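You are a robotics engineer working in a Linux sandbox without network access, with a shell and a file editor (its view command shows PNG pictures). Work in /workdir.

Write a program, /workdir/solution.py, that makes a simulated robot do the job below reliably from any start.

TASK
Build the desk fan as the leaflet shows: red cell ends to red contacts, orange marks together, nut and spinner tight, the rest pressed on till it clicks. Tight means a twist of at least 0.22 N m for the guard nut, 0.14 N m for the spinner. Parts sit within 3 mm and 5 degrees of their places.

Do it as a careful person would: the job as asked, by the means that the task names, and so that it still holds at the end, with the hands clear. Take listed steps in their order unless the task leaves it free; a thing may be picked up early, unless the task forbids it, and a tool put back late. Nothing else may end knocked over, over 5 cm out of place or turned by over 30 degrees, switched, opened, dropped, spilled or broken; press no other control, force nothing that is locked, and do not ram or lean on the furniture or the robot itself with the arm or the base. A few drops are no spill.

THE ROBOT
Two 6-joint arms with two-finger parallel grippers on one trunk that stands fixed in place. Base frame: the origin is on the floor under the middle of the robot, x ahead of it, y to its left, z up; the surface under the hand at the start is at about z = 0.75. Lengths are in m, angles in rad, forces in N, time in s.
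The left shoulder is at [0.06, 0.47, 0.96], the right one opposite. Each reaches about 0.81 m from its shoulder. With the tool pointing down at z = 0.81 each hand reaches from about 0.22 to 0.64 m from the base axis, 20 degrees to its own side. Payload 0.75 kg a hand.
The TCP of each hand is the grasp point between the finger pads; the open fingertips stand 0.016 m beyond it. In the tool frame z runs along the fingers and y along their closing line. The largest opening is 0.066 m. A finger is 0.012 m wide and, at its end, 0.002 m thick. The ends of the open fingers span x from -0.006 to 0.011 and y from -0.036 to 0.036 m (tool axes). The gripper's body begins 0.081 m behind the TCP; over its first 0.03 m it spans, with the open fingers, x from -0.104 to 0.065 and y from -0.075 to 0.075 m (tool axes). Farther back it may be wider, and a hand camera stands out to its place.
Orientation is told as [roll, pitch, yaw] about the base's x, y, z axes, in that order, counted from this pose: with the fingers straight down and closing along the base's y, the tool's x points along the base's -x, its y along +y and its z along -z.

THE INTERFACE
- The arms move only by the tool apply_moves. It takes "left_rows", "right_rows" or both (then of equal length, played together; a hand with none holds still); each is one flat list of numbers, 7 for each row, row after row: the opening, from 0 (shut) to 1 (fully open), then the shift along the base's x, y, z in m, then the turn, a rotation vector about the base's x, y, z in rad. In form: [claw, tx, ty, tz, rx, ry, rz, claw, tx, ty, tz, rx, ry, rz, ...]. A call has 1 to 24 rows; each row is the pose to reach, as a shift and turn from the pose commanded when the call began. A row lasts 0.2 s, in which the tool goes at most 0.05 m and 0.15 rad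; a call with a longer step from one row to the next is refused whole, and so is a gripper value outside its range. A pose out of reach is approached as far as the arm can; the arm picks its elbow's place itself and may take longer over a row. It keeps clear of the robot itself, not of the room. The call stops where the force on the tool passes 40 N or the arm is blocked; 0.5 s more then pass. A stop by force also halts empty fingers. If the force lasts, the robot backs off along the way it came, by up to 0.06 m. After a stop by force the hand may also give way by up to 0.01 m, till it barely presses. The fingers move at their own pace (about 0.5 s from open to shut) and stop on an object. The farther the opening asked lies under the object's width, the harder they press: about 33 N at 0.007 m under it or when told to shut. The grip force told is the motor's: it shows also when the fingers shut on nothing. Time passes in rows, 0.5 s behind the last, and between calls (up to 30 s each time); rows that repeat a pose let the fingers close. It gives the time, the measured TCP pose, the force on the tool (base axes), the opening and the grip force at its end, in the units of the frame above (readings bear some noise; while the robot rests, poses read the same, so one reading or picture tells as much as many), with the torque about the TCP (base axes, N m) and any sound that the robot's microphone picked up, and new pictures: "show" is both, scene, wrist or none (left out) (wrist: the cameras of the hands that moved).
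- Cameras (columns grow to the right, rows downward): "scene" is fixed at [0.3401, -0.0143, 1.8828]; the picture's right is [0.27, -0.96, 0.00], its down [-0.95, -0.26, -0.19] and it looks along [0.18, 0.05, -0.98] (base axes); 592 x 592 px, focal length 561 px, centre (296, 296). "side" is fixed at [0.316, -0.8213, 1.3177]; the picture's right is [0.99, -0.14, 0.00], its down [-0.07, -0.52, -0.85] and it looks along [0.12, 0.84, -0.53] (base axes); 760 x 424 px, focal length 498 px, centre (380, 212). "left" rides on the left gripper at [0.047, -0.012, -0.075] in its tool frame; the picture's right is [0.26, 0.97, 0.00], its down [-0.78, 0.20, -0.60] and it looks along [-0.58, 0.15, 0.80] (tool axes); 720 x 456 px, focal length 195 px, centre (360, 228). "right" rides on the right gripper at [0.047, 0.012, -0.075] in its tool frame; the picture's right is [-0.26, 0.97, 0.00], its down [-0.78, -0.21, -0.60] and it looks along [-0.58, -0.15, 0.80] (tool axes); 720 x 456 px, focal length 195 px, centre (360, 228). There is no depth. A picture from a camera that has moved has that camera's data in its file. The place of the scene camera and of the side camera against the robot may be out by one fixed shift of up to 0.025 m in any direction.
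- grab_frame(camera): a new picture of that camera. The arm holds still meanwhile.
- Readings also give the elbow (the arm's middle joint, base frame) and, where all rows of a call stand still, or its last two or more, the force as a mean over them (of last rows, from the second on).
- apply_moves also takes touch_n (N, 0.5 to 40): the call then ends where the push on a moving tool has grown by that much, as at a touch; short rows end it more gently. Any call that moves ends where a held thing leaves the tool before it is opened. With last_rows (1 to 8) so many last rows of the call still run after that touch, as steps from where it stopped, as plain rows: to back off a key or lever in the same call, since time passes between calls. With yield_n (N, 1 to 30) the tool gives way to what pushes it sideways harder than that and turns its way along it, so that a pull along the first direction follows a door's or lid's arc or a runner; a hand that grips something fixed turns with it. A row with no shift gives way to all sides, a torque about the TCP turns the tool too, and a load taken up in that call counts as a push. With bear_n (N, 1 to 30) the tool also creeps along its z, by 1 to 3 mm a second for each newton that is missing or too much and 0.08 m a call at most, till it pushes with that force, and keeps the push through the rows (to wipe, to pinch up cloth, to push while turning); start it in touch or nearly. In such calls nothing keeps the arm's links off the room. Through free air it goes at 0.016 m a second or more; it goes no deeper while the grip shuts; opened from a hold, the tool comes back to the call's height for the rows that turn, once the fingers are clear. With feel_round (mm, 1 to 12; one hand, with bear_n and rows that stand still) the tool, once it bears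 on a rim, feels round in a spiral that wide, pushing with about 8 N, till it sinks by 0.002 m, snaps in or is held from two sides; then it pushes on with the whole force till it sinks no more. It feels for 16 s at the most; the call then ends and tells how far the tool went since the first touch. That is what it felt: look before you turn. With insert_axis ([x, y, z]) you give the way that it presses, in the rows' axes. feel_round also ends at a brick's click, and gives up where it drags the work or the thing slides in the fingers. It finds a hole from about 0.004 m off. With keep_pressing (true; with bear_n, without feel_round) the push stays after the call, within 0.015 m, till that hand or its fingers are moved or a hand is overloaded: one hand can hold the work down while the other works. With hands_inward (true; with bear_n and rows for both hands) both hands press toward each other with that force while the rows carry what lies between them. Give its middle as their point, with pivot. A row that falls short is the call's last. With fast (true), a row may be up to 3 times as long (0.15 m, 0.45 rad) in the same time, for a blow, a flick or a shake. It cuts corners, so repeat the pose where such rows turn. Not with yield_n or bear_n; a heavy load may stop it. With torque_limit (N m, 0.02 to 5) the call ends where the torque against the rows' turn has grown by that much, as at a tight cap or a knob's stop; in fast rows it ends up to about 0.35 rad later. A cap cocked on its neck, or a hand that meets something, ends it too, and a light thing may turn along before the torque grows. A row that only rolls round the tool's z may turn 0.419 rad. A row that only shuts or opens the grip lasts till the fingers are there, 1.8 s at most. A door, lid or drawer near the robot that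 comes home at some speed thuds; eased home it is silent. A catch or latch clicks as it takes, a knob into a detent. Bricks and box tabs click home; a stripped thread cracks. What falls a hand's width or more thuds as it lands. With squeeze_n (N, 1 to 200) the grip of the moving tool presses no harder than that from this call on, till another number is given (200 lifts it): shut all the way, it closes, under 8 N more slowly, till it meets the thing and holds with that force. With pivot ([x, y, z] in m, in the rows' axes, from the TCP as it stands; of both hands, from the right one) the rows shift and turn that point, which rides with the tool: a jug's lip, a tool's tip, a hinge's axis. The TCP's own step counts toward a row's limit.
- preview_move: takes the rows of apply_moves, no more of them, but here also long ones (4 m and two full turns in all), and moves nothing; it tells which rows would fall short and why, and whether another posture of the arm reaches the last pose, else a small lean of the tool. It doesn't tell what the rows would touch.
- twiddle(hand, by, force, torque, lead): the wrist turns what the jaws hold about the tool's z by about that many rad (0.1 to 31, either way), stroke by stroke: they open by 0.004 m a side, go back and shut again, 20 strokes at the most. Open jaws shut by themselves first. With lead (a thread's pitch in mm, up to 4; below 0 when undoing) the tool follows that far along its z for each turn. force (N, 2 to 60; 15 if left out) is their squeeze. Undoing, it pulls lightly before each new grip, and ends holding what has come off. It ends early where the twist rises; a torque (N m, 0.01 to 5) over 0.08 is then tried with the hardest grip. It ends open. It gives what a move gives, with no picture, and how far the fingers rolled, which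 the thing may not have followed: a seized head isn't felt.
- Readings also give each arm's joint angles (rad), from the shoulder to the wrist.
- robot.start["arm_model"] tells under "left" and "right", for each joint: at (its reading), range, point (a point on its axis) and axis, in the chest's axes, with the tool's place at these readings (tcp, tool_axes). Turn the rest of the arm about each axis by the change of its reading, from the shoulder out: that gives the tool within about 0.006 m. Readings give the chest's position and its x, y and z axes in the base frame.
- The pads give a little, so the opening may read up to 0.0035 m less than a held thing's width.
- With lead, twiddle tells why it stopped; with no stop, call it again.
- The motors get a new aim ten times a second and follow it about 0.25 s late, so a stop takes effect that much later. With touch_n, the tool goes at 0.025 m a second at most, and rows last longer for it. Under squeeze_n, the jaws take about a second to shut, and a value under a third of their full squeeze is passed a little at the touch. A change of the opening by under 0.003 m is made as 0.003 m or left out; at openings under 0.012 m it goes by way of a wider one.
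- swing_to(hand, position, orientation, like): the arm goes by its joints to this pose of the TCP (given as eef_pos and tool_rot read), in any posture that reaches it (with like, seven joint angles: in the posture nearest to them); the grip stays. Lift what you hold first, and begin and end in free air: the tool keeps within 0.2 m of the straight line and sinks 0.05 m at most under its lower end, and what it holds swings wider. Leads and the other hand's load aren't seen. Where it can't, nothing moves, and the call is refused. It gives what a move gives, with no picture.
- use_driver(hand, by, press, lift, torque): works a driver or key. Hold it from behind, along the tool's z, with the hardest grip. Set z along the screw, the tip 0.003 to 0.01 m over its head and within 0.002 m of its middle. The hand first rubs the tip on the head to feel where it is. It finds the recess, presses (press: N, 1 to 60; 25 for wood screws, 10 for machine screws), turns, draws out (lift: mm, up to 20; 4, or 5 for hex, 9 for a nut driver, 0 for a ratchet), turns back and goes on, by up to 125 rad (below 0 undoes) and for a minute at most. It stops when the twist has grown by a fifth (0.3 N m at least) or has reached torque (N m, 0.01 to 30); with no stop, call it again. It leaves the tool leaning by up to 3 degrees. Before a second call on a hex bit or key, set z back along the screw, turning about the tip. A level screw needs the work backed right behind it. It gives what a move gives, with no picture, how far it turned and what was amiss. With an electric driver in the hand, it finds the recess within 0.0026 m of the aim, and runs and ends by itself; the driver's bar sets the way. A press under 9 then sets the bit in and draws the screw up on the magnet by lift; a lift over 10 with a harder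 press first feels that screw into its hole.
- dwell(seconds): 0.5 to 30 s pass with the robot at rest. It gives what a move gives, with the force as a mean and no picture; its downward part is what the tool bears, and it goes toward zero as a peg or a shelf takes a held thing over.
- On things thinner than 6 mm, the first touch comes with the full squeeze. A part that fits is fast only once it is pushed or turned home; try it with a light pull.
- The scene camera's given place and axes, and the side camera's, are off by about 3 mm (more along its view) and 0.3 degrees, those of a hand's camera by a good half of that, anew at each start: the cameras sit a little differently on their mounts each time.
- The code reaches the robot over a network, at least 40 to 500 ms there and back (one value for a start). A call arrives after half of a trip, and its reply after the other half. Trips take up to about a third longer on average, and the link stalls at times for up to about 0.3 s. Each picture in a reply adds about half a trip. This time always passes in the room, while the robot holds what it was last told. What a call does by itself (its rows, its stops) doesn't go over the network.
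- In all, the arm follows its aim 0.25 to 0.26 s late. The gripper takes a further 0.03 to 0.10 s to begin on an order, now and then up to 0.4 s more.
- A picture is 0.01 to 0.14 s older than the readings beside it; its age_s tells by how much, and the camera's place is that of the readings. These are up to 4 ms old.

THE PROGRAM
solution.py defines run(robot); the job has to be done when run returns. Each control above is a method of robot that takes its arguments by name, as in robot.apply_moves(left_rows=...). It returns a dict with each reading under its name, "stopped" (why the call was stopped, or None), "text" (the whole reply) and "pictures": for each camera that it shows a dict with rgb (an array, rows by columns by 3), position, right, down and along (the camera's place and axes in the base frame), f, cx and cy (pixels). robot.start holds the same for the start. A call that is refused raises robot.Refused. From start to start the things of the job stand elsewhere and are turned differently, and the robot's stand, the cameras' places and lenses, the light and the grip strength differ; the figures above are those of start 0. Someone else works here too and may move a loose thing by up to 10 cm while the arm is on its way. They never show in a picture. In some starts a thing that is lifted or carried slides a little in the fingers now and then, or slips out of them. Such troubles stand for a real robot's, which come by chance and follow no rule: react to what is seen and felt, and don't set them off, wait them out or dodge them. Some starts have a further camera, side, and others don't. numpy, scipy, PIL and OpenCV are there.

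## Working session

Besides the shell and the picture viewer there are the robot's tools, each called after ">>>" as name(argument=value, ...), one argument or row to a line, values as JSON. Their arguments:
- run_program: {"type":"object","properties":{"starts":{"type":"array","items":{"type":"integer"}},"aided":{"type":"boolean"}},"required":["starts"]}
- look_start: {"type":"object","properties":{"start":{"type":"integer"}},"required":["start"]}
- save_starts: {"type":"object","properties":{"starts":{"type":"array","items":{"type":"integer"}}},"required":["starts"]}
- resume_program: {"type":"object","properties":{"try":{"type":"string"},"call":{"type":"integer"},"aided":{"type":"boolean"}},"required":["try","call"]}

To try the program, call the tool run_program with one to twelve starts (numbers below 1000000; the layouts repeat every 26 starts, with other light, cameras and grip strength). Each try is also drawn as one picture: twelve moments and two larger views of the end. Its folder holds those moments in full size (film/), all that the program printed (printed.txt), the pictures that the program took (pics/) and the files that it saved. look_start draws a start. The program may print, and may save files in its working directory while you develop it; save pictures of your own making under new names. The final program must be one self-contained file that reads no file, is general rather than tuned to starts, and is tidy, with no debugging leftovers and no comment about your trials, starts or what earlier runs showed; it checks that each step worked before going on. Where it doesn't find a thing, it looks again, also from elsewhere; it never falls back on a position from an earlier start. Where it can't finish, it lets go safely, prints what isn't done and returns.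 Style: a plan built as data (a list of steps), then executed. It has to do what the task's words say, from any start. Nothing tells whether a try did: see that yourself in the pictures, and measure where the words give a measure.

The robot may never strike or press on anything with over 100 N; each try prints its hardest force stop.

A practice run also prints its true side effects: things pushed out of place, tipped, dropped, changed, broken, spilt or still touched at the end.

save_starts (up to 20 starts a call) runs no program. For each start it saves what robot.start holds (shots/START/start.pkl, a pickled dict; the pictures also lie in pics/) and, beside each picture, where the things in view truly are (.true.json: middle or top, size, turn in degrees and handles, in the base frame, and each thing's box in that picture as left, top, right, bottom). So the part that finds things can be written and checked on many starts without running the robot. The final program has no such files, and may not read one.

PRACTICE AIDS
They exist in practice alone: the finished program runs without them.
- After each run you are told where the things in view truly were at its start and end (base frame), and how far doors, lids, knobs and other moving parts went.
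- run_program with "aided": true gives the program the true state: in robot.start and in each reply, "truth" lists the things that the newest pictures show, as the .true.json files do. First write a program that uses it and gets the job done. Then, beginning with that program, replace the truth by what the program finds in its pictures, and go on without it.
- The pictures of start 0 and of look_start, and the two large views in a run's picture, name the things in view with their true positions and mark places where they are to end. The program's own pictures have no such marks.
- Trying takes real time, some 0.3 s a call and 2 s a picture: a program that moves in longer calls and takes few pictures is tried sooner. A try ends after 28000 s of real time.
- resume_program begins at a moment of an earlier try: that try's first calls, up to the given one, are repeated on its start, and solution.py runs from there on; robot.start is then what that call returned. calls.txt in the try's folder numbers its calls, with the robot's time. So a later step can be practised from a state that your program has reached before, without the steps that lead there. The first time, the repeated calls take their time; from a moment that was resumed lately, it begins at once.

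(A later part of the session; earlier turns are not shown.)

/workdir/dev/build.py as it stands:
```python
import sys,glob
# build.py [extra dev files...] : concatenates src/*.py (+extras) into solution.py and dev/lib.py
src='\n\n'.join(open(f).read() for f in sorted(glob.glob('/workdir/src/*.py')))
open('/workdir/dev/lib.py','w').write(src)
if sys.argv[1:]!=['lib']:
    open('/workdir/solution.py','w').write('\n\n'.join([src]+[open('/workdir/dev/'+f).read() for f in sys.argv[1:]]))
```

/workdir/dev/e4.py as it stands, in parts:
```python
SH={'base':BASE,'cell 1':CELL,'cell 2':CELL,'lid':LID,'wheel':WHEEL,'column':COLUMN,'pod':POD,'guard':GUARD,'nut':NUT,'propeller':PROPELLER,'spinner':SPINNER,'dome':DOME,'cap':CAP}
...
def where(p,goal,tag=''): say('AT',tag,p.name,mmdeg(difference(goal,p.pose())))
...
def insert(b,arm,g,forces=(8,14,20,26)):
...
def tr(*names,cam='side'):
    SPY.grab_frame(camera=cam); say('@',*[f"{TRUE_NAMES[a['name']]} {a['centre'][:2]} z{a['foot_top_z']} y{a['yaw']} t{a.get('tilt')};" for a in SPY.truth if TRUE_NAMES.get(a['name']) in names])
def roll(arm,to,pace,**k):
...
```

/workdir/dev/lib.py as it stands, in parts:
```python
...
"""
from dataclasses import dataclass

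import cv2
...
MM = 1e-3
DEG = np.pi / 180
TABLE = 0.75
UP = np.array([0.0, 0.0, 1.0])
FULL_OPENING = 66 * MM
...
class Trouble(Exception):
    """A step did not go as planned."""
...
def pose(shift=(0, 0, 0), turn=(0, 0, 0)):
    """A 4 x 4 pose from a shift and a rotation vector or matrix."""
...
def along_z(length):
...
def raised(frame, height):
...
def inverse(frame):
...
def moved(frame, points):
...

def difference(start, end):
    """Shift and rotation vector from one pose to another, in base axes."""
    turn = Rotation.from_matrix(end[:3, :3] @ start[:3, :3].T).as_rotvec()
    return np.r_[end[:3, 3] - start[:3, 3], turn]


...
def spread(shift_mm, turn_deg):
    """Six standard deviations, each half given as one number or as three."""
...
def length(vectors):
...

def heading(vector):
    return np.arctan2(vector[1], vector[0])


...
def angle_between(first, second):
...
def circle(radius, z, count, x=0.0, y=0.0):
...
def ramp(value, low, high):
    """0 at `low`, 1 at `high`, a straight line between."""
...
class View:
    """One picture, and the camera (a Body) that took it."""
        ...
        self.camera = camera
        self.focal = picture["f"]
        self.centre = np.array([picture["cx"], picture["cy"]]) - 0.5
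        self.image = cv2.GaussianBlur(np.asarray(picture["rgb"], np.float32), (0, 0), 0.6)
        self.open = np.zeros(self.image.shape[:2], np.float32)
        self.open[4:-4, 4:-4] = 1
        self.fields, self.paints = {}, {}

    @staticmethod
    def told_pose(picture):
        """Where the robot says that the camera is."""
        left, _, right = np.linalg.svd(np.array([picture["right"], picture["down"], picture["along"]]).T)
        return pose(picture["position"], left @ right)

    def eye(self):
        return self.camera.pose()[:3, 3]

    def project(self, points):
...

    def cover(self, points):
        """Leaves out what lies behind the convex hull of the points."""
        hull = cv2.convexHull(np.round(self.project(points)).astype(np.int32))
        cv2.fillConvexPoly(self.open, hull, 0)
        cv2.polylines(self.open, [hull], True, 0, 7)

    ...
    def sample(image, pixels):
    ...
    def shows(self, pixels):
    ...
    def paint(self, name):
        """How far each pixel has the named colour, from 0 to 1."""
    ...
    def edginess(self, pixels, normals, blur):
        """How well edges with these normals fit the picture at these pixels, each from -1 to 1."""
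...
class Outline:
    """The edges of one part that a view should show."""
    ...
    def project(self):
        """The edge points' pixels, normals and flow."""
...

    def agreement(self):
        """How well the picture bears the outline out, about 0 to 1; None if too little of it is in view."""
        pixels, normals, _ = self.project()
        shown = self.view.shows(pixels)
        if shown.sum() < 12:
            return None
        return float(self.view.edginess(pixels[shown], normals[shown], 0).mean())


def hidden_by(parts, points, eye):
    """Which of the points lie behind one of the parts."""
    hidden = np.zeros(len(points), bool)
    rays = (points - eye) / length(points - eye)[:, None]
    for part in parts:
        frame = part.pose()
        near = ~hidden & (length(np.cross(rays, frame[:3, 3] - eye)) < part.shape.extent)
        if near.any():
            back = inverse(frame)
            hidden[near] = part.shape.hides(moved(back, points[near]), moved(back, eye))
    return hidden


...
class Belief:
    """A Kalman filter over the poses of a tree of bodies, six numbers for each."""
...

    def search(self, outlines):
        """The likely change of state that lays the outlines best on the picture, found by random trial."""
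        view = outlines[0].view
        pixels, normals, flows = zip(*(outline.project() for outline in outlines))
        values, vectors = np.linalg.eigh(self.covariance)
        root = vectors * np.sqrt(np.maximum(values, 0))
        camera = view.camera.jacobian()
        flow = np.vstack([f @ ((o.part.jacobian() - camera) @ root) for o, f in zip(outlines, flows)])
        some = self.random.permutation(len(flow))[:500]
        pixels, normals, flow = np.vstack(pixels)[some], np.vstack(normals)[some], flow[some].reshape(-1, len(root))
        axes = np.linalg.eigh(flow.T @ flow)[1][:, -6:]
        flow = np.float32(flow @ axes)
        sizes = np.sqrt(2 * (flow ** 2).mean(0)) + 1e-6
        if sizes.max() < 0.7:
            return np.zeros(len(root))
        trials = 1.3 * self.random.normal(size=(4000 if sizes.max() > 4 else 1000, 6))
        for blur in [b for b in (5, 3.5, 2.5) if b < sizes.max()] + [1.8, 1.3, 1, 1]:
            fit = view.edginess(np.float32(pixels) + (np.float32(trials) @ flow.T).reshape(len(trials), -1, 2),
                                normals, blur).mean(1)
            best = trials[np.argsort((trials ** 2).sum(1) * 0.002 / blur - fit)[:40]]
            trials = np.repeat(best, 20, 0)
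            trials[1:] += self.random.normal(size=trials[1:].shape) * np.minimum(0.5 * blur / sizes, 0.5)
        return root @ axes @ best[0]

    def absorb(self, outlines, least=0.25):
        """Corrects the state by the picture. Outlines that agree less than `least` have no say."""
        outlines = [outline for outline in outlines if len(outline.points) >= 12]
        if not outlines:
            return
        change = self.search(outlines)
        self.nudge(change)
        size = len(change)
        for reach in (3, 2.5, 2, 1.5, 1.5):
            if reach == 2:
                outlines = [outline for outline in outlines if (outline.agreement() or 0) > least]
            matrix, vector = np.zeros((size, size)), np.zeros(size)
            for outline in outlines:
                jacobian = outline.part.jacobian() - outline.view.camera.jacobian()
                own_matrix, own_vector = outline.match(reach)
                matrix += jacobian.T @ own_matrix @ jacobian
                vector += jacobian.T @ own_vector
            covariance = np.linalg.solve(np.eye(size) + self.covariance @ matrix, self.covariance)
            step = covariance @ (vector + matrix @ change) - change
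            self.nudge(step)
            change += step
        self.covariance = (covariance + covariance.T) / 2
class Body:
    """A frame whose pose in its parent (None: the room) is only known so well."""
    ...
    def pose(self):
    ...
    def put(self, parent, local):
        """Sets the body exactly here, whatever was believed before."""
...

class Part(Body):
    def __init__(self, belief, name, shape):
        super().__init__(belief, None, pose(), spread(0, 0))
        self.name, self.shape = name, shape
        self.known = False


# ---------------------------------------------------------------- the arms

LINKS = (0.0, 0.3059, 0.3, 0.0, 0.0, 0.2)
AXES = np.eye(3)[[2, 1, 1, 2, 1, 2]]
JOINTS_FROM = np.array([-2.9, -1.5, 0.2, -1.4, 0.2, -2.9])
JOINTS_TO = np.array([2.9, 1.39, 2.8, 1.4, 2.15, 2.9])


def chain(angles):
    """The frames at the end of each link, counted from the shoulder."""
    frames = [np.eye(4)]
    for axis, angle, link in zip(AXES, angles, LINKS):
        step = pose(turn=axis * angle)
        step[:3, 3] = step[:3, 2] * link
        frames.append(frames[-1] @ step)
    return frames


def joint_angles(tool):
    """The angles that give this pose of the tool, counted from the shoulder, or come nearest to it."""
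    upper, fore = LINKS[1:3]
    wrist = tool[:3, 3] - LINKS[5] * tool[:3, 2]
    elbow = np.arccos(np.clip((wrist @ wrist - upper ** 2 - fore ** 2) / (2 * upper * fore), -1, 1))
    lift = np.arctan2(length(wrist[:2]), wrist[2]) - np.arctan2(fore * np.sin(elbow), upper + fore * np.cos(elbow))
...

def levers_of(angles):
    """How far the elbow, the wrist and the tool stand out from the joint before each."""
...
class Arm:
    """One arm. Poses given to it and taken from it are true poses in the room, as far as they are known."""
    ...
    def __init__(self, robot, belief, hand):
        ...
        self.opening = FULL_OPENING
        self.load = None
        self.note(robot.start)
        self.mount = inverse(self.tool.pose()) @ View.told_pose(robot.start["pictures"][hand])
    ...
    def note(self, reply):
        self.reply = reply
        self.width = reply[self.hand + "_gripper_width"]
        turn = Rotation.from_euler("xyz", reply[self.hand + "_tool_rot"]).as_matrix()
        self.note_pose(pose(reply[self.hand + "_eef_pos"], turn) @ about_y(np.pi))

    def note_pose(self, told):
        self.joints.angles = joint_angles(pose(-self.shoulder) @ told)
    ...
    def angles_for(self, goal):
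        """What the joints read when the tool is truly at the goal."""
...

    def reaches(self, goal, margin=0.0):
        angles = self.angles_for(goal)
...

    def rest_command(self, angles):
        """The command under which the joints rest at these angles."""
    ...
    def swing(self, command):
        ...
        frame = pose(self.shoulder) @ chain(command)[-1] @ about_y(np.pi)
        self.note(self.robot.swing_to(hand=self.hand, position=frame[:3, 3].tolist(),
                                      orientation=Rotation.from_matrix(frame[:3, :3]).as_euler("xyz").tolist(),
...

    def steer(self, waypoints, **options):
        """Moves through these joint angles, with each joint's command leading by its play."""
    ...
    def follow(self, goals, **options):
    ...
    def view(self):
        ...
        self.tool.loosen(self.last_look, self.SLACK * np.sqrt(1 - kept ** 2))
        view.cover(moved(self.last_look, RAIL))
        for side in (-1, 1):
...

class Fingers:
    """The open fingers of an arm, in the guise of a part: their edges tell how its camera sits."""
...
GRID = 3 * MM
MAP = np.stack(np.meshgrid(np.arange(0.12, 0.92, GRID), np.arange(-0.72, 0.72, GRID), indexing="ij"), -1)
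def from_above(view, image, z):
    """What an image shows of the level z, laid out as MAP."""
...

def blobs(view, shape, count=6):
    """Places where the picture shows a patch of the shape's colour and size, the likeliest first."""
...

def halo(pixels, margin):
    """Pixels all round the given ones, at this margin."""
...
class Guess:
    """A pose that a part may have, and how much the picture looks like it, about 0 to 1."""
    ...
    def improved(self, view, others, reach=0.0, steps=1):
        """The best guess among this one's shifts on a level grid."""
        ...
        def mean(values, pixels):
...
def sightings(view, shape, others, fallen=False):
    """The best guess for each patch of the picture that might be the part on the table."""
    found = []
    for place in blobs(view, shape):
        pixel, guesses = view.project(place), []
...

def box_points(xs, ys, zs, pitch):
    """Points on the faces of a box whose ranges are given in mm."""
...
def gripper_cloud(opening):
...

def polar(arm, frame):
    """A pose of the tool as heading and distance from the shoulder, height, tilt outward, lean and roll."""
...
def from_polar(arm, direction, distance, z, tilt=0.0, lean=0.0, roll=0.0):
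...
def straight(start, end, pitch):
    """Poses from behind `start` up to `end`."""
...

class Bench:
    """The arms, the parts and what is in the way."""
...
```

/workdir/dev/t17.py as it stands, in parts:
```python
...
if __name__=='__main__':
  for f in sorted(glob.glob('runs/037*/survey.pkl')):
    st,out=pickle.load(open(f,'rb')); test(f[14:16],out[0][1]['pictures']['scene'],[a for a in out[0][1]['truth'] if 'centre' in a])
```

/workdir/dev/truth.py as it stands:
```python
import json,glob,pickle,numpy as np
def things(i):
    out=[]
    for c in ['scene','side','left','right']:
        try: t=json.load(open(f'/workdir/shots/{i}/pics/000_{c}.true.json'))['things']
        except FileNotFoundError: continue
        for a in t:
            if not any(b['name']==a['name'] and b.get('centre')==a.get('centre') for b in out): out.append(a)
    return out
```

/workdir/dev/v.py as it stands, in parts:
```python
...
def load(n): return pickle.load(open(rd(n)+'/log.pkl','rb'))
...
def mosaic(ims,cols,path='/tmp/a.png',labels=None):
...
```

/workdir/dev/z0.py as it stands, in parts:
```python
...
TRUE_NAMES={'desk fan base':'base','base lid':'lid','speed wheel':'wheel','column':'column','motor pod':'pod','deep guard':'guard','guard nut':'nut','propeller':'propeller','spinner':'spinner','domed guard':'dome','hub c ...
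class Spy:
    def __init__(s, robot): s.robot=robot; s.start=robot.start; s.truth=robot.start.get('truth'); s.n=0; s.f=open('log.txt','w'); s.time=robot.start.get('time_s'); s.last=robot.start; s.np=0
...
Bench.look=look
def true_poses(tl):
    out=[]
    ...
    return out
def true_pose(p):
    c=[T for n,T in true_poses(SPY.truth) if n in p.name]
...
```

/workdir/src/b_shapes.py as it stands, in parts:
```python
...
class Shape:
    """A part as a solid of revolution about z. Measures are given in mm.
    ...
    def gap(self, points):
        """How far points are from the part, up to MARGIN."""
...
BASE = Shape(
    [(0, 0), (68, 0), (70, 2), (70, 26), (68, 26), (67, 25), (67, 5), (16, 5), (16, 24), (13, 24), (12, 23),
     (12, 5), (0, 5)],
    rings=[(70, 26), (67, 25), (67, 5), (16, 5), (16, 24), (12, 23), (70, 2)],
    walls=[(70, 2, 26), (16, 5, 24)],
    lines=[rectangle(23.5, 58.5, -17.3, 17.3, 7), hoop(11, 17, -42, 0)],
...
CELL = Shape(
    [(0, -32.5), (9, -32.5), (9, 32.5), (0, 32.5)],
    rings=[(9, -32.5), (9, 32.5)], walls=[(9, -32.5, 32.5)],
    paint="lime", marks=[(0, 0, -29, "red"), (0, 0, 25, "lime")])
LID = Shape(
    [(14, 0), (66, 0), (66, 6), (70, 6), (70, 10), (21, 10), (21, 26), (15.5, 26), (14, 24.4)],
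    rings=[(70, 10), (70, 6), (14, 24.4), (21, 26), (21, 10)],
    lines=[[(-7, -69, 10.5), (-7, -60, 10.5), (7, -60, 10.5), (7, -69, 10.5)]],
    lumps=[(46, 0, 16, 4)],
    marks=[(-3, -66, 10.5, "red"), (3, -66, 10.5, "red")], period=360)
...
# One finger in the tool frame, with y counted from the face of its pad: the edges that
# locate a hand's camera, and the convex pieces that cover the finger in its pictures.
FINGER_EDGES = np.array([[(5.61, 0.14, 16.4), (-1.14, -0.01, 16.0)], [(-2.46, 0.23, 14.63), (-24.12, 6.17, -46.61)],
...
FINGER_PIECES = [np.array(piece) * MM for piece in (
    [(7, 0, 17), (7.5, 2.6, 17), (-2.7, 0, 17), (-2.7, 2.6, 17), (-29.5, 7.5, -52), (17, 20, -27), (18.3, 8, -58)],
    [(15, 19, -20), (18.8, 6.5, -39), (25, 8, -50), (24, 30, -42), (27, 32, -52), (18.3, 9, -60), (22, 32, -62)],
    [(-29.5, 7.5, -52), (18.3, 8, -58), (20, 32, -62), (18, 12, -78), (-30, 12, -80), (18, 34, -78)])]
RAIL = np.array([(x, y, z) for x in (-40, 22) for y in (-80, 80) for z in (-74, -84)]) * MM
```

```bash
cd /workdir && cp -r src /tmp/src_old && python - <<'E'
def sub(path,*pairs):
    s=open(path).read()
    for a,b in pairs:
        assert s.count(a)==1,(path,a,s.count(a)); s=s.replace(a,b)
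    open(path,'w').write(s)
open('dev/ed.py','w').write('''def sub(path,*pairs):
    path='/workdir/'+path; s=open(path).read()
    for a,b in pairs:
        assert s.count(a)==1,(path,a,s.count(a)); s=s.replace(a,b)
    open(path,'w').write(s)
def span(path,a,b,new):
    path='/workdir/'+path; s=open(path).read(); i=s.index(a); j=s.index(b,i+1) if b else len(s)
    open(path,'w').write(s[:i]+new+s[j:])
''')
import sys; sys.path.insert(0,'dev')
from ed import *
sub('src/a_head.py',('from dataclasses import dataclass\n','import re\nfrom dataclasses import dataclass\nfrom typing import Callable\n'),
('''def heading(vector):
    return np.arctan2(vector[1], vector[0])''','''def heading(vectors):
    return np.arctan2(vectors[..., 1], vectors[..., 0])'''))
span('src/e_arm.py','def joint_angles','def levers_of','''def joint_angles(tools):
    """The angles that give these poses of the tool, counted from the shoulder, or come nearest to them."""
    upper, fore = LINKS[1:3]
    x, y, z, place = np.moveaxis(tools[..., :3, :], -1, 0)
    wrist = place - LINKS[5] * z
    waist = heading(wrist)
    elbow = np.arccos(np.clip((length(wrist) ** 2 - upper ** 2 - fore ** 2) / (2 * upper * fore), -1, 1))
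    lift = (np.arctan2(length(wrist[..., :2]), wrist[..., 2])
            - np.arctan2(fore * np.sin(elbow), upper + fore * np.cos(elbow)))
    aside = np.stack([-np.sin(waist), np.cos(waist), 0 * waist], -1)
    along = np.cross(aside, UP) * np.sin(lift + elbow)[..., None] + UP * np.cos(lift + elbow)[..., None]
    twist = np.arctan2((z * aside).sum(-1), (z * np.cross(aside, along)).sum(-1))
    bend = np.arccos(np.clip((z * along).sum(-1), -1, 1))
    roll = np.arctan2((y * along).sum(-1), -(x * along).sum(-1))
    return np.stack([waist, lift, elbow, twist, bend, roll], -1)


''')
span('src/e_arm.py','    def reaches','    def rest_command','''    def strain(self, goals):
        """How awkward these poses are for the arm; infinite where it can't work."""
        angles = self.angles_for(raised(goals, 20 * MM))
        _, _, elbow, twist, bend, roll = np.moveaxis(abs(angles), -1, 0)
        strain = (5 * ramp(elbow, 1, 0.2) ** 2 + twist ** 2 + 1.5 * ramp(bend, 0.6, 0.2) ** 2 + 0.1 * roll ** 2
                  + 2 * ramp(roll, 2, 3) + 1.5 * np.arccos(np.clip(-goals[..., 2, 2], -1, 1)))
        return np.where(((angles > JOINTS_FROM) & (angles < JOINTS_TO)).all(-1), strain, np.inf)

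''')
sub('src/e_arm.py',('''JOINTS_FROM = np.array([-2.9, -1.5, 0.2, -1.4, 0.2, -2.9])
JOINTS_TO = np.array([2.9, 1.39, 2.8, 1.4, 2.15, 2.9])''','''JOINTS_FROM = np.array([-2.9, -1.5, 0.25, -1.2, 0.2, -2.8])
JOINTS_TO = np.array([2.9, 1.36, 2.7, 1.2, 2.12, 2.8])'''),
('''        self.load = None
        self.note(robot.start)''','''        self.load, self.load_width = None, 0.0
        self.sounds = []
        self.note(robot.start)'''),
('''        self.reply = reply
''','''        self.reply = reply
        self.sounds += re.findall("snap|click|pop|crack", str(reply.get("heard")))
'''),
('''    def note_pose(self''','''    def moved_by(self, reply, command):
        """Takes note of a move's outcome. Tells whether it ran to its end."""
        self.note(reply)
        self.command = self.joints.angles if reply["stopped"] else command
        if self.load and (self.width < 0.4 * self.load_width or "left the tool" in str(reply["stopped"])):
            part, self.load = self.load, None
            part.lose()
            raise Trouble(f"the {part.name} slipped out of the {self.hand} hand")
        return not reply["stopped"]

    def note_pose(self'''))
span('src/e_arm.py','        self.note(self.robot.swing_to','    def steer','''        reply = self.robot.swing_to(hand=self.hand, position=frame[:3, 3].tolist(),
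                                    orientation=Rotation.from_matrix(frame[:3, :3]).as_euler("xyz").tolist(),
                                    like=np.insert(command, 2, 0).tolist())
        return self.moved_by(reply, command)

    def send(self, commands, **options):
        """Plays one row for each set of joint commands, with the present opening."""
        for first in range(0, len(commands), 24):
            start, batch = chain(self.command)[-1], commands[first:first + 24]
            rows = [(self.opening / FULL_OPENING, *difference(start, chain(command)[-1])) for command in batch]
            reply = self.robot.apply_moves(**{self.hand + "_rows": np.ravel(rows).round(7).tolist()}, **options)
            if not self.moved_by(reply, batch[-1]):
                return False
        return True

''')
sub('src/d_belief.py',('''    def search(self''','''    def saved(self):
        return self.covariance.copy(), [dict(vars(body)) for body in self.bodies]

    def restore(self, saved):
        self.covariance = saved[0].copy()
        for body, values in zip(self.bodies, saved[1]):
            vars(body).update(values)

    def search(self'''),
('def absorb(self, outlines, least=0.25):','def absorb(self, outlines, search=True, least=0.25):'),
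('change = self.search(outlines)\n','change = self.search(outlines) if search else np.zeros(len(self.covariance))\n'))
span('src/d_belief.py','class Part(Body)',None,'''class Part(Body):
    """A part of the fan. Its parent is the hand that holds it, the part that it sits on, or None."""

    def __init__(self, belief, name, shape):
        super().__init__(belief, None, pose(), spread(0, 0))
        self.name, self.shape = name, shape
        self.known = self.fast = False

    def middle(self):
        return moved(self.pose(), self.shape.middle * UP)

    def cloud(self):
        return moved(self.pose(), self.shape.cloud)

    def tilt(self):
        return angle_between(self.pose()[:3, 2], UP)

    def rides_on(self, other):
        return self is other or isinstance(self.parent, Part) and self.parent.rides_on(other)

    def lose(self):
        self.put(None, self.pose())
        self.known = self.fast = False

    def loosen(self, frame, doubt):
        super().loosen(frame, doubt)
        if self.shape.period == 1:
            spin = self.slot.stop - 1
            self.belief.covariance[spin] = self.belief.covariance[:, spin] = 0
''')
span('src/f_find.py','def blobs','def halo','''def blobs(view, shape, others, count=7):
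    """Places on the table where the picture shows a patch of the shape's colour and size, the likeliest first."""
    level = TABLE + max(shape.middle, 8 * MM)
    chart = from_above(view, view.paint(shape.paint) * view.outside(other.cloud() for other in others), level)
    size = (shape.radius + min(shape.extent, 2 * shape.radius)) / 2 / GRID
    inner, outer = (cv2.GaussianBlur(chart, (0, 0), share * size) for share in (0.6, 0.95))
    response = (inner - outer) * cv2.GaussianBlur(from_above(view, view.paint("green"), level), (0, 0), 1.5 * size)
    peaks = (response >= cv2.dilate(response, np.ones((9, 9)))) & (response > 0.008)
    return np.insert(MAP[peaks][np.argsort(-response[peaks])[:count]], 2, level, axis=1)


''')
sub('src/f_find.py',('blobs(view, shape):','blobs(view, shape, others):'))
span('src/c_view.py','    def cover','    @staticmethod\n    def sample','''    def outside(self, clouds):
        """A mask of the pixels that keep clear of the convex hull of each cloud of points."""
        mask = np.ones_like(self.open)
        for points in clouds:
            points = points[moved(inverse(self.camera.pose()), points)[:, 2] > -30 * MM]
            if len(points) > 2:
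                hull = cv2.convexHull(np.round(self.project(points)).astype(np.int32))
                cv2.fillConvexPoly(mask, hull, 0)
                cv2.polylines(mask, [hull], True, 0, 7)
        return mask

''')
span('src/e_arm.py','        view.cover(moved(self.last_look, RAIL))','class Fingers','''        fingers = [(piece + [0, self.width / 2, 0]) * [1, side, 1] for side in (-1, 1) for piece in FINGER_PIECES]
        view.open *= view.outside(moved(self.last_look, piece) for piece in [RAIL, *fingers])
        return view

    def clouds(self):
        """Clouds of points whose hulls hold the upper arm, the forearm and the hand."""
        joints = [moved(self.stand.pose(), frame[:3, 3]) for frame in chain(self.joints.angles)[1:4]]
        ball = 55 * MM * np.vstack([circle(1, 0, 8), UP, -UP])
        return [*(np.vstack([start + ball, end + ball]) for start, end in zip(joints, joints[1:])),
                moved(self.tool.pose(), gripper_cloud(self.width))]


''')
g=open('src/g_bench.py').read(); a=g.index('def box_points'); b=g.index('def polar')
open('src/b_shapes.py','a').write('\n\n'+g[a:b].rstrip()+'\n'); open('src/g_bench.py','w').write(g[:a]+g[b:])
span('src/g_bench.py','class Bench',None,'''# Poses, as in `polar` for the left arm, from which a hand looks the table over: degrees, m, m, degrees, degrees.
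SURVEY = [(-40, 0.42, 1.0, 0, 0), (-45, 0.52, 0.9, 0, -80), (-25, 0.45, 0.9, -15, 0), (-15, 0.45, 0.9, 0, 80),
          (-15, 0.55, 0.9, 25, 0)]
LOOKOUTS = [(-62, 0.45, 1.03, 0, 0), (-38, 0.55, 1.0, 20, 0), (-10, 0.55, 1.0, 20, 0), (-15, 0.3, 1.0, 0, 0)]

# By how much a part may have shifted since it was last seen: first as is usual, then after a mishap.
ON_TABLE = spread((1, 1, 0.2), (0, 0, 1.5)), spread((6, 6, 0.2), (0, 0, 8))
PROPPED = spread(1.5, 3), spread((6, 6, 4), 8)
IN_HAND = spread((0.6, 0.25, 0.6), (0.8, 1.5, 1)), spread((4, 0.6, 4), (3, 12, 6))
SEATED = spread((0.7, 0.7, 1.2), 1.2), spread(4, 7)


class Bench:
    """The arms, the parts and what is in the way."""

    def __init__(self, robot, shapes):
        self.robot = robot
        self.belief = Belief()
        self.camera = Body(self.belief, None, View.told_pose(robot.start["pictures"]["scene"]), spread(12, 0.35))
        self.arms = [Arm(robot, self.belief, hand) for hand in ("left", "right")]
        self.parts = {name: Part(self.belief, name, shape) for name, shape in shapes.items()}
        self.foreign = np.zeros(MAP.shape[:2], np.uint8)
        for arm in self.arms:
            self.belief.absorb([Outline(View(robot.start["pictures"][arm.hand], arm.camera), Fingers(arm), [])])

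    def known(self, but=()):
        return [part for part in self.parts.values() if part.known and part not in but]

    def missing(self):
        return [part for part in self.parts.values() if not part.known]

    def group(self, *parts):
        """These parts and all that sits on them."""
        return [other for other in self.known() if any(other.rides_on(part) for part in parts)]

    def nearer_arm(self, place):
        return min(self.arms, key=lambda arm: length(place[:2] - arm.shoulder[:2]))

    # ------------------------------------------------------------ looking

    def outlines(self, view, parts):
        return [Outline(view, part, self.known(but=[part])) for part in parts]

    def look(self, arm, *unsure):
        """Takes a picture with a hand's camera and corrects the arm by all parts in it but the unsure ones."""
        view = arm.view()
        self.belief.absorb(self.outlines(view, self.known(but=self.group(*unsure))))
        return view

    def refit(self, view, part, doubts, frame=None):
        """Fits a part, with all that sits on it, to the picture. Tells how well they agree, None if out of sight."""
        before, outcomes = self.belief.saved(), []
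        for rank, doubt in enumerate(doubts):
            self.belief.restore(before)
            part.loosen(pose(part.middle()) if frame is None else frame, doubt)
            self.belief.absorb(self.outlines(view, self.group(part)))
            fit = agreement(self.outlines(view, self.group(part)))
            if fit is None and rank == 0:
                return None
            outcomes.append(((fit or 0) - 0.08 * rank, fit, self.belief.saved()))
        _, fit, state = max(outcomes, key=lambda outcome: outcome[0])
        self.belief.restore(state)
        return fit

    def likeness(self, view, part, reach=0.0, steps=1):
        return Guess(part.shape, part.pose()).improved(view, self.known(but=[part]), reach, steps).score

    def pick_out(self, view, parts, fallen):
        """Finds what the picture shows of these parts on the table, the large ones first."""
        for small in (False, True):
            shapes = {part.shape for part in parts if part.shape.small == small}
            guesses = [guess for shape in shapes for guess in sightings(view, shape, self.known(), fallen)]
            for guess in sorted(guesses, key=lambda guess: -guess.score):
                middle = moved(guess.frame, guess.shape.middle * UP)
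                taken = any(length(other.middle() - middle) < max(other.shape.radius, 16 * MM) for other in self.known())
                wanted = [part for part in parts if part.shape is guess.shape and not part.known]
                if wanted and not taken and guess.score > 0.55:
                    self.adopt(view, wanted[0], guess)

    def adopt(self, view, part, guess):
        part.put(None, guess.frame)
        part.known = True
        part.loosen(pose(part.middle()), spread((20, 20, 0), (0, 0, 5)))
        self.belief.absorb(self.outlines(view, [part]), search=False)
        part.loosen(pose(part.middle()), (PROPPED if part.shape is CELL else ON_TABLE)[0])

    def overview(self, fallen=True):
        """Checks by the scene camera that the loose parts are where they were, and looks for the missing ones."""
        view = View(self.robot.grab_frame(camera="scene")["pictures"]["scene"], self.camera)
        view.open *= view.outside(cloud for arm in self.arms for cloud in arm.clouds())
        for part in self.known():
            in_sight = view.shows(view.project(part.cloud())) & ~hidden_by(self.known([part]), part.cloud(), view.eye())
            if not part.parent and self.group(part) == [part] and in_sight.mean() > 0.9:
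                if self.likeness(view, part, 5 * MM, 11) < 0.5:
                    part.lose()
        self.pick_out(view, self.missing(), fallen)
        seen = from_above(view, view.outside(part.cloud() for part in self.known()), TABLE) > 0.9
        foreign = np.uint8(seen & (from_above(view, view.paint("green"), TABLE) < 0.5))
        self.foreign[seen] = cv2.morphologyEx(foreign, cv2.MORPH_OPEN, np.ones((4, 4)))[seen]

    def tour(self, arm, stops):
        """Takes a hand's camera round these poses, yielding its pictures."""
        for direction, distance, z, tilt, roll in stops:
            goal = from_polar(arm, arm.side * direction * DEG, distance, z, tilt * DEG, 0, arm.side * roll * DEG)
            self.travel(arm, goal, above=True)
            yield self.look(arm)

    def survey(self):
        """Finds the parts and learns the errors of both arms from them."""
        for arm in sorted(self.arms, key=lambda arm: arm.tool.place()[0]):
            self.park(arm)
        self.overview(fallen=False)
        for arm in self.arms:
            for view in self.tour(arm, SURVEY):
                self.pick_out(view, self.missing(), fallen=False)

    def examine(self, part):
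        """Sees from close by how a part lies."""
        arm = self.nearer_arm(part.middle())
        direction, distance, z = polar(arm, pose(part.middle()))[:3]
        arm.opening = FULL_OPENING
        aim = from_polar(arm, direction, distance, z, 45 * DEG * ramp(distance, 0.5, 0.75))
        self.travel(arm, aim @ along_z(-0.08), above=True)
        part.lose()
        self.pick_out(self.look(arm), [part], fallen=True)

    def find(self, part):
        """Makes sure that the part's place is known, looking from ever more places."""
        self.overview()
        if not part.known:
            for arm in self.arms:
                self.park(arm)
            self.overview()
        for arm in sorted(self.arms, key=lambda arm: arm is not self.nearer_arm(part.place())):
            views = self.tour(arm, LOOKOUTS)
            while not part.known and (view := next(views, None)):
                self.pick_out(view, [part], fallen=True)
        if part.known and part.strayed:
            self.examine(part)
        if not part.known:
            raise Trouble(f"the {part.name} is not to be seen")
        part.strayed = False

    # ------------------------------------------------------------ moving

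    def room(self, cloud, frames, but=()):
        """For each pose, how far the cloud keeps from all parts except those in `but`."""
        points = placed(np.asarray(frames), cloud)
        gaps = np.full(len(points), Shape.MARGIN * MM)
        low, high = points.min(1), points.max(1)
        for part in self.known(but):
            frame = part.pose()
            near = length(np.clip(frame[:3, 3], low, high) - frame[:3, 3]) < part.shape.extent + 0.03
            if near.any():
                gaps[near] = np.minimum(gaps[near], part.shape.gap(moved(inverse(frame), points[near])).min(1))
        return gaps

    def route(self, arm, goal, above):
        """Poses that lead up and across, no higher than needed, and down to the goal unless `above` will do."""
        start, end = polar(arm, arm.tool.pose()), polar(arm, goal)
        cloud = gripper_cloud(max(arm.width, arm.opening))
        if arm.load:
            cloud = np.vstack([cloud, moved(arm.load.local, arm.load.shape.cloud)])

        def within_reach(direction, distance, z, tilt, lean, roll):
            wrist_height = min(z + LINKS[5] * np.cos(tilt) * np.cos(lean) - arm.shoulder[2], 0.55)
            distance = min(distance, np.sqrt(0.597 ** 2 - wrist_height ** 2) + LINKS[5] * np.sin(tilt))
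            frame = from_polar(arm, direction, distance, z, tilt, lean, roll)
            twist, bend = arm.angles_for(frame)[3:5]
            if tilt > 0 and bend * np.cos(twist) < 0.15:
                return within_reach(direction, distance, z, tilt - 2 * DEG, lean, roll)
            return frame

        def leg(first, last):
            change = (last - first) / [0.06, 0.035, 0.03, 0.1, 0.1, 0.11]
            return [within_reach(*values) for values in np.linspace(first, last, 2 + int(length(change)))]

        for height in max(start[2], end[2]) + np.arange(0, 0.32, 0.02):
            first, last = (np.r_[values[:2], height, values[3:]] for values in (start, end))
            across = leg(first, last)
            lowest = placed(np.array(across), cloud)[..., 2].min()
            if min(self.room(cloud, across, self.group(arm.load)).min(), lowest - TABLE) > 18 * MM:
                down = leg(last, end)[1:-1] + [goal]
                if above:
                    down = down[:np.cumprod(self.room(cloud, down, self.group(arm.load)) > 18 * MM).sum()]
                return leg(start, first)[1:-1] + across + down
        raise Trouble(f"the {arm.hand} arm finds no free way")

    def drive(self, arm, goal, above=False):
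        """Goes to the goal by a free way. One stop is put down to the friction of a stretched arm."""
        for _ in range(2):
            step = difference(arm.tool.pose(), goal)
            near = length(step[:2]) < 8 * MM and length(step[3:]) < 0.15
            *way, end = [arm.tool.pose(), goal] if near else self.route(arm, goal, above)
            arm.trim = np.zeros(6)
            if arm.follow(way + straight(way[-1], end, 12 * MM) + [end, end]):
                return
        raise Trouble(f"the {arm.hand} arm was stopped on its way")

    def park(self, arm):
        goal = from_polar(arm, -arm.side * 88 * DEG, 0.24, 1.02)
        if length(goal[:3, 3] - arm.tool.place()) > 0.05:
            self.drive(arm, goal)

    def travel(self, arm, goal, above=False):
        """Goes to the goal, once the other arm is out of the way."""
        self.park(self.arms[arm is self.arms[0]])
        self.drive(arm, goal, above)

    def lift(self, arm, height):
        arm.follow(straight(arm.tool.pose(), raised(arm.tool.pose(), height), 12 * MM))
''')
sub('src/d_belief.py',('''        self.name, self.shape = name, shape
        self.known = self.fast = False''','''        self.name, self.shape = name, shape
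        self.known = self.fast = self.strayed = False'''),('''        self.put(None, self.pose())
        self.known = self.fast = False''','''        self.put(None, self.pose())
        self.known, self.fast, self.strayed = False, False, True'''),('(outline.agreement() or 0)','(agreement([outline]) or 0)'))
span('src/c_view.py','\n    def agreement','def hidden_by','''

def agreement(outlines):
    """How well the picture bears the outlines out, about 0 to 1; None if too little of them is in view."""
    values = []
    for outline in outlines:
        if len(outline.points):
            pixels, normals, _ = outline.project()
            values.extend(outline.view.edginess(pixels, normals, 0)[outline.view.shows(pixels)])
    return float(np.mean(values)) if len(values) >= 12 else None


''')
sub('src/a_head.py',('def difference','''def placed(frames, points):
    """The points as moved by each of several poses."""
    return points @ frames[:, :3, :3].transpose(0, 2, 1) + frames[:, None, :3, 3]


def difference'''))
E
python dev/build.py lib; cat > dev/t18.py <<'E'
import sys,time; sys.path.insert(0,'dev')
from truth import *; from lib import *
import lib
np.set_printoptions(precision=1,suppress=True,linewidth=200)
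z=open('dev/z0.py').read(); exec(z[z.index('TRUE_NAMES'):z.index('class Spy')]); exec(z[z.index('def true_poses'):z.index('def true_pose(')]); exec(open('dev/e4.py').readline())
class Fake:
    def grab_frame(s,camera): return s.r
for f in sorted(glob.glob('runs/037*/survey.pkl')):
    st,out=pickle.load(open(f,'rb')); R=Fake(); R.start=st; b=Bench(R,SH); t0=time.time()
    for a,k in zip(b.arms,(1,7)): a.note_pose(View.told_pose(out[k][1]['pictures'][a.hand])@inverse(a.mount))
    R.r=out[0][1]; b.overview(False); T=true_poses(R.r['truth']); print(f,[p.name for p in b.missing()],round(time.time()-t0))
    for k,(c,r) in enumerate(out):
        if k in(0,1,7): continue
        R.r=r; a=b.arms[c=='right']; v=b.look(a); print(' ',c[0],' '.join(f"{(agreement([o]) or 0)*10:.0f}" for o in b.outlines(v,b.known())),end=';')
    E=np.array([min((p.place()-t[:3,3] for n,t in T if n in p.name),key=length) for p in b.known()])*1e3
    print('\n  mean',E.mean(0),'dev',length(E-E.mean(0)),[a.joints.errors/DEG for a in b.arms],round(time.time()-t0))
    v=View(out[0][1]['pictures']['scene'],b.camera); print('  like',[round(b.likeness(v,p)*100) for p in b.known()])
    b.robot=None
    for a in b.arms: a.robot=None; a.reply=None
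    pickle.dump(b,open('/tmp/b_'+f.split('start')[1].split('/')[0]+'.pkl','wb'))
E
python dev/t18.py
```

```text
runs/037_start1/survey.pkl [] 5
  l 8 0 7 9 8 0 0 8 0 0 0 7 9;  l 9 9 6 9 0 0 0 8 0 0 0 9 8;  l 0 5 0 9 0 0 0 9 0 0 0 0 9;  l 7 7 6 9 0 5 5 8 7 5 7 7 8;  l 8 0 7 9 0 0 0 8 0 0 0 0 8;  r 7 0 0 8 7 7 8 8 8 9 7 8 0;  r 9 0 0 0 0 6 7 8 0 9 0 8 0;  r 0 0 0 0 0 0 0 0 8 9 5 8 0;  r 7 5 3 7 7 6 0 6 7 10 7 7 0;  r 9 0 0 0 0 0 0 0 0 0 0 7 0;
  mean [ 3.9 -5.9  0. ] dev [0.5 1.1 0.7 1.3 1.1 1.2 1.7 0.5 1.6 2.5 0.7 0.9 0.6] [array([-1.1, -0.1, -0.2,  4.9,  2. ,  1.6]), array([ 0.4,  0.1,  0.1, -1. , -2.6, -0.6])] 6
  like [97, 91, 85, 108, 108, 89, 87, 104, 89, 97, 101, 104, 108]
runs/037_start13/survey.pkl [] 5
  l 7 8 8 9 9 -1 6 9 0 4 0 9 9;  l 9 0 7 8 0 -0 0 8 0 0 0 0 9;  l 0 8 6 10 8 -1 6 8 0 0 0 0 8;  l 6 0 0 9 7 0 5 8 0 3 6 5 0;  l 0 0 0 9 0 0 0 9 0 0 0 0 0;  r 8 7 6 0 0 0 7 8 7 0 7 9 0;  r 9 0 0 0 0 0 8 8 0 7 7 8 0;  r 0 0 0 0 0 0 7 0 7 9 8 8 0;  r 7 0 5 6 5 0 7 6 7 9 7 8 4;  r 0 0 0 0 0 0 0 0 0 9 7 8 0;
  mean [ 4.4 24.5  0. ] dev [ 33.2  33.   32.7  34.6  33.5 399.1  32.9  33.7  32.5  33.5  34.1  33.1  32.8] [array([ 0.7, -0.3, -0.1, -4.4, -1. ,  2.3]), array([-1. ,  0. , -0.7,  3.4,  2.3, -0.8])] 6
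  like [98, 92, 92, 108, 107, 76, 75, 102, 87, 92, 89, 102, 109]
runs/037_start21/survey.pkl [] 5
  l 8 8 0 9 10 0 0 9 0 6 0 8 9;  l 9 8 0 8 8 0 0 8 0 0 0 9 8;  l 0 8 0 9 8 0 0 9 0 0 0 0 9;  l 7 0 5 9 0 6 4 9 7 5 7 6 8;  l 9 0 0 9 0 0 0 8 0 0 0 0 0;  r 8 0 10 8 0 7 0 7 7 9 7 8 0;  r 9 0 8 0 0 6 6 0 7 7 0 7 0;  r 0 0 8 0 0 7 0 0 8 10 6 8 0;  r 7 6 6 7 7 5 7 7 7 9 7 7 5;  r 9 0 0 0 0 0 0 0 0 9 0 7 0;
  mean [ 6.5 -4.   0. ] dev [0.6 1.4 0.8 1.8 1.1 0.6 0.7 0.8 0.8 3.2 1.4 1.  1.1] [array([-0.1,  0.1, -0.1,  1.1,  1.5,  3.4]), array([ 0.9,  0.1, -0. , -3.4,  0.8,  1.2])] 6
  like [100, 88, 88, 109, 104, 95, 91, 102, 90, 98, 97, 104, 109]
runs/037_start22/survey.pkl [] 5
  l 7 0 8 8 8 3 0 8 0 8 0 0 8;  l 9 9 8 8 9 0 0 8 0 0 0 0 7;  l 0 8 0 10 9 0 0 7 0 0 0 0 8;  l 6 6 0 8 8 4 5 8 4 5 6 6 8;  l 9 0 0 9 0 5 0 8 0 0 0 0 0;  r 8 0 0 7 0 6 8 8 7 7 6 8 0;  r 9 8 0 0 0 0 8 7 8 6 0 8 0;  r 9 0 0 0 0 7 8 0 7 9 6 8 0;  r 7 6 7 7 7 0 7 7 7 9 0 8 5;  r 8 0 0 0 0 0 0 0 0 9 0 7 0;
  mean [ 1.3 -7.1  0.1] dev [0.5 0.4 1.6 0.9 0.8 0.8 0.4 0.9 0.9 2.3 1.2 0.2 1.8] [array([-0.3, -0.1,  0. ,  0.9, -1.5, -5.2]), array([ 0.2, -0.2, -0.1, -1.3, -0.8, -2.8])] 6
  like [100, 96, 94, 108, 106, 78, 78, 103, 87, 97, 98, 104, 109]
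runs/037_start29/survey.pkl [] 5
  l 0 9 7 8 8 -0 6 8 0 6 0 8 9;  l 9 4 9 8 6 0 8 8 0 0 0 0 0;  l 0 9 0 9 8 -1 0 8 0 0 0 0 9;  l 7 8 6 9 0 0 5 8 2 4 6 5 9;  l 0 0 0 8 0 0 4 8 0 0 0 0 0;  r 8 0 0 0 8 0 7 8 7 8 9 9 0;  r 8 0 8 0 0 0 0 7 0 7 7 8 0;  r 8 0 0 0 0 0 0 0 7 0 7 9 0;  r 7 4 5 7 7 -1 5 7 9 9 0 9 4;  r 0 0 0 0 0 0 6 4 0 9 0 8 0;
  mean [-4.5 49.2  0.1] dev [ 45.   45.5  44.9  44.7  46.  539.8  44.1  44.2  44.5  46.   45.5  44.9  44.7] [array([0.1, 0.2, 0.2, 0.4, 2.8, 1. ]), array([ 0.3,  0.3,  0. , -0.8,  0.3,  0.7])] 6
  like [102, 97, 94, 110, 110, 77, 77, 101, 80, 93, 94, 104, 113]
runs/037_start43/survey.pkl [] 5
  l 8 8 9 9 0 0 0 8 0 6 0 7 0;  l 9 8 8 8 0 0 0 8 0 0 0 8 0;  l 0 8 6 10 8 0 0 9 0 0 0 0 0;  l 7 7 0 9 8 6 5 9 3 5 7 6 0;  l 9 0 0 9 0 0 0 8 0 0 0 8 0;  r 8 0 0 0 0 7 7 7 5 0 6 8 0;  r 9 0 0 0 7 6 7 0 0 7 7 7 0;  r 0 0 0 0 7 0 7 0 6 9 0 8 0;  r 6 6 7 7 7 7 7 7 6 9 6 7 4;  r 0 0 0 0 0 0 0 0 0 9 6 7 0;
  mean [-8. -1. -0.] dev [0.3 1.  1.3 2.3 0.4 0.2 1.1 0.9 1.  3.  1.6 0.3 1.5] [array([ 0.8, -0.4,  0.1, -3.5, -1.6,  0.5]), array([-1. , -0. ,  0. ,  4. ,  1.1, -0.2])] 6
  like [102, 95, 72, 111, 109, 82, 82, 107, 90, 100, 96, 106, 109]
```

```bash
cd /workdir && python - <<'E'
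import sys; sys.path.insert(0,'dev')
from ed import *
span('src/g_bench.py','                middle = moved(guess.frame','    def adopt','''                wanted = [part for part in parts if part.shape is guess.shape and not part.known]
                if wanted and guess.score > 0.55:
                    unexplained = view.outside(other.cloud() for other in self.known())
                    if view.sample(unexplained, view.project(moved(guess.frame, guess.shape.filling))).mean() > 0.6:
                        self.adopt(view, wanted[0], guess)

''')
E
python dev/build.py lib; python dev/t18.py | grep -E 'mean|survey' | cut -c1-110; cat > dev/t19.py <<'E'
import sys,time; sys.path.insert(0,'dev')
from truth import *; from lib import *
z=open('dev/z0.py').read(); exec(z[z.index('TRUE_NAMES'):z.index('class Spy')]); exec(z[z.index('def true_poses'):z.index('def true_pose(')]); exec(open('dev/e4.py').readline())
class Fake:
    def grab_frame(s,camera): return s.start
for i in range(int(sys.argv[1]),40,2):
    R=Fake(); R.start=pickle.load(open(f'shots/{i}/start.pkl','rb')); b=Bench(R,SH); b.overview(False); T=true_poses(things(i)); s=''
    v=View(R.start['pictures']['scene'],b.camera); v.open*=v.outside(c for a in b.arms for c in a.clouds())
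    for p in b.known():
        c=[t for n,t in T if n in p.name]
        if not c: continue
        t=min(c,key=lambda t:length(p.place()-t[:3,3]))
        if length(p.place()-t[:3,3])>.04: s+=f' WRONG {p.name} {b.likeness(v,p):.2f} {p.place().round(2)}'
        elif p.shape in(BASE,LID,CELL):
            k=2*(p.shape is CELL); e=angle_between(p.pose()[:3,k],t[:3,k])/DEG
            if e>7: s+=f' YAW {p.name} {e:.0f} vis {v.shows(v.project(p.cloud())).mean():.2f}'
    for n,t in T:
        if not any(n in p.name and length(p.place()-t[:3,3])<.04 for p in b.known()):
            vis=v.shows(v.project(moved(t,SH[n if n!='cell' else 'cell 1'].cloud))).mean()
            if vis>.8: s+=f' MISSED {n} {vis:.2f}'
    if s: print(i,len(b.known()),s)
E
python dev/t19.py 0 & python dev/t19.py 1; wait
```

```text
runs/037_start1/survey.pkl [] 5
  mean [ 3.9 -5.9  0. ] dev [0.5 1.1 0.7 1.3 1.1 1.2 1.7 0.5 1.6 2.5 0.7 0.9 0.6] [array([-1.1, -0.1, -0.2,  4
runs/037_start13/survey.pkl [] 5
  mean [ 9.  -8.4  0. ] dev [0.1 0.7 1.2 1.8 2.1 1.  0.3 0.7 1.4 3.6 1.3 0.4 1.7] [array([ 0.7, -0.3, -0.1, -4
runs/037_start21/survey.pkl [] 5
  mean [ 6.5 -4.   0. ] dev [0.6 1.4 0.8 1.8 1.1 0.6 0.7 0.8 0.8 3.2 1.4 1.  1.1] [array([-0.1,  0.1, -0.1,  1
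runs/037_start22/survey.pkl [] 5
  mean [ 1.3 -7.1  0.1] dev [0.5 0.4 1.6 0.9 0.8 0.8 0.4 0.9 0.9 2.3 1.2 0.2 1.8] [array([-0.3, -0.1,  0. ,  0
runs/037_start29/survey.pkl [] 5
  mean [1.3 4.6 0.1] dev [0.5 0.7 0.5 1.5 1.1 0.6 1.1 1.4 1.7 1.2 0.7 0.9 1.3] [array([0.1, 0.3, 0.2, 0.4, 2.8
runs/037_start43/survey.pkl [] 5
  mean [-8. -1. -0.] dev [0.3 1.  1.3 2.3 0.4 0.2 1.1 0.9 1.  3.  1.6 0.3 1.5] [array([ 0.8, -0.4,  0.1, -3.5,
0 9  WRONG cap 0.68 [ 0.48 -0.1   0.75]
4 8  YAW lid 47 vis 0.46
8 11  WRONG spinner 0.88 [ 0.54 -0.1   0.75] MISSED pod 1.00
10 11  WRONG spinner 0.88 [ 0.46 -0.27  0.75] MISSED column 1.00
14 10  WRONG cap 0.58 [0.83 0.15 0.75]
28 8  WRONG wheel 0.61 [0.47 0.01 0.75]
30 8  WRONG cap 0.74 [ 0.56 -0.32  0.75]
32 8  YAW lid 28 vis 0.79
34 11  WRONG column 0.54 [0.8  0.07 0.75] WRONG spinner 1.00 [ 0.62 -0.02  0.75] MISSED column 1.00
3 10  WRONG spinner 0.86 [ 0.47 -0.21  0.75] MISSED column 1.00
5 12  WRONG spinner 0.85 [ 0.64 -0.03  0.75] MISSED pod 1.00
9 9  WRONG spinner 0.61 [0.6  0.36 0.75]
11 9  YAW cell 2 180 vis 0.61 YAW lid 8 vis 0.78
19 9  YAW lid 28 vis 0.56
35 10  YAW lid 7 vis 0.58 WRONG nut 0.63 [ 0.59 -0.4   0.75] WRONG spinner 0.95 [0.3  0.15 0.75] MISSED column 1.00 MISSED spinner 1.00
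39 10  WRONG nut 0.59 [ 0.72 -0.36  0.75] MISSED propeller 0.87
```

```bash
cd /workdir && cat > /tmp/f.py <<'E'
import sys; sys.path.insert(0,'dev')
from truth import *; from lib import *; from v import mosaic,up
ims=[]
for n in('column','motor pod','spinner','hub cap'):
  for i in (0,3,5,8,10,13,22,34,35,39):
    st=pickle.load(open(f'shots/{i}/start.pkl','rb')); p=st['pictures']['scene']; v=View(p,Body(Belief(),None,View.told_pose(p),spread(1,1)))
    a=[a for a in things(i) if a['name']==n]
    if not a: ims.append(np.zeros((9,9,3))); continue
    u=v.project(np.array(a[0]['centre'])).astype(int); ims.append(up(p['rgb'][u[1]-24:u[1]+24,u[0]-24:u[0]+24],3))
mosaic(ims,10)
E
python /tmp/f.py
```

```text
(no output)
```

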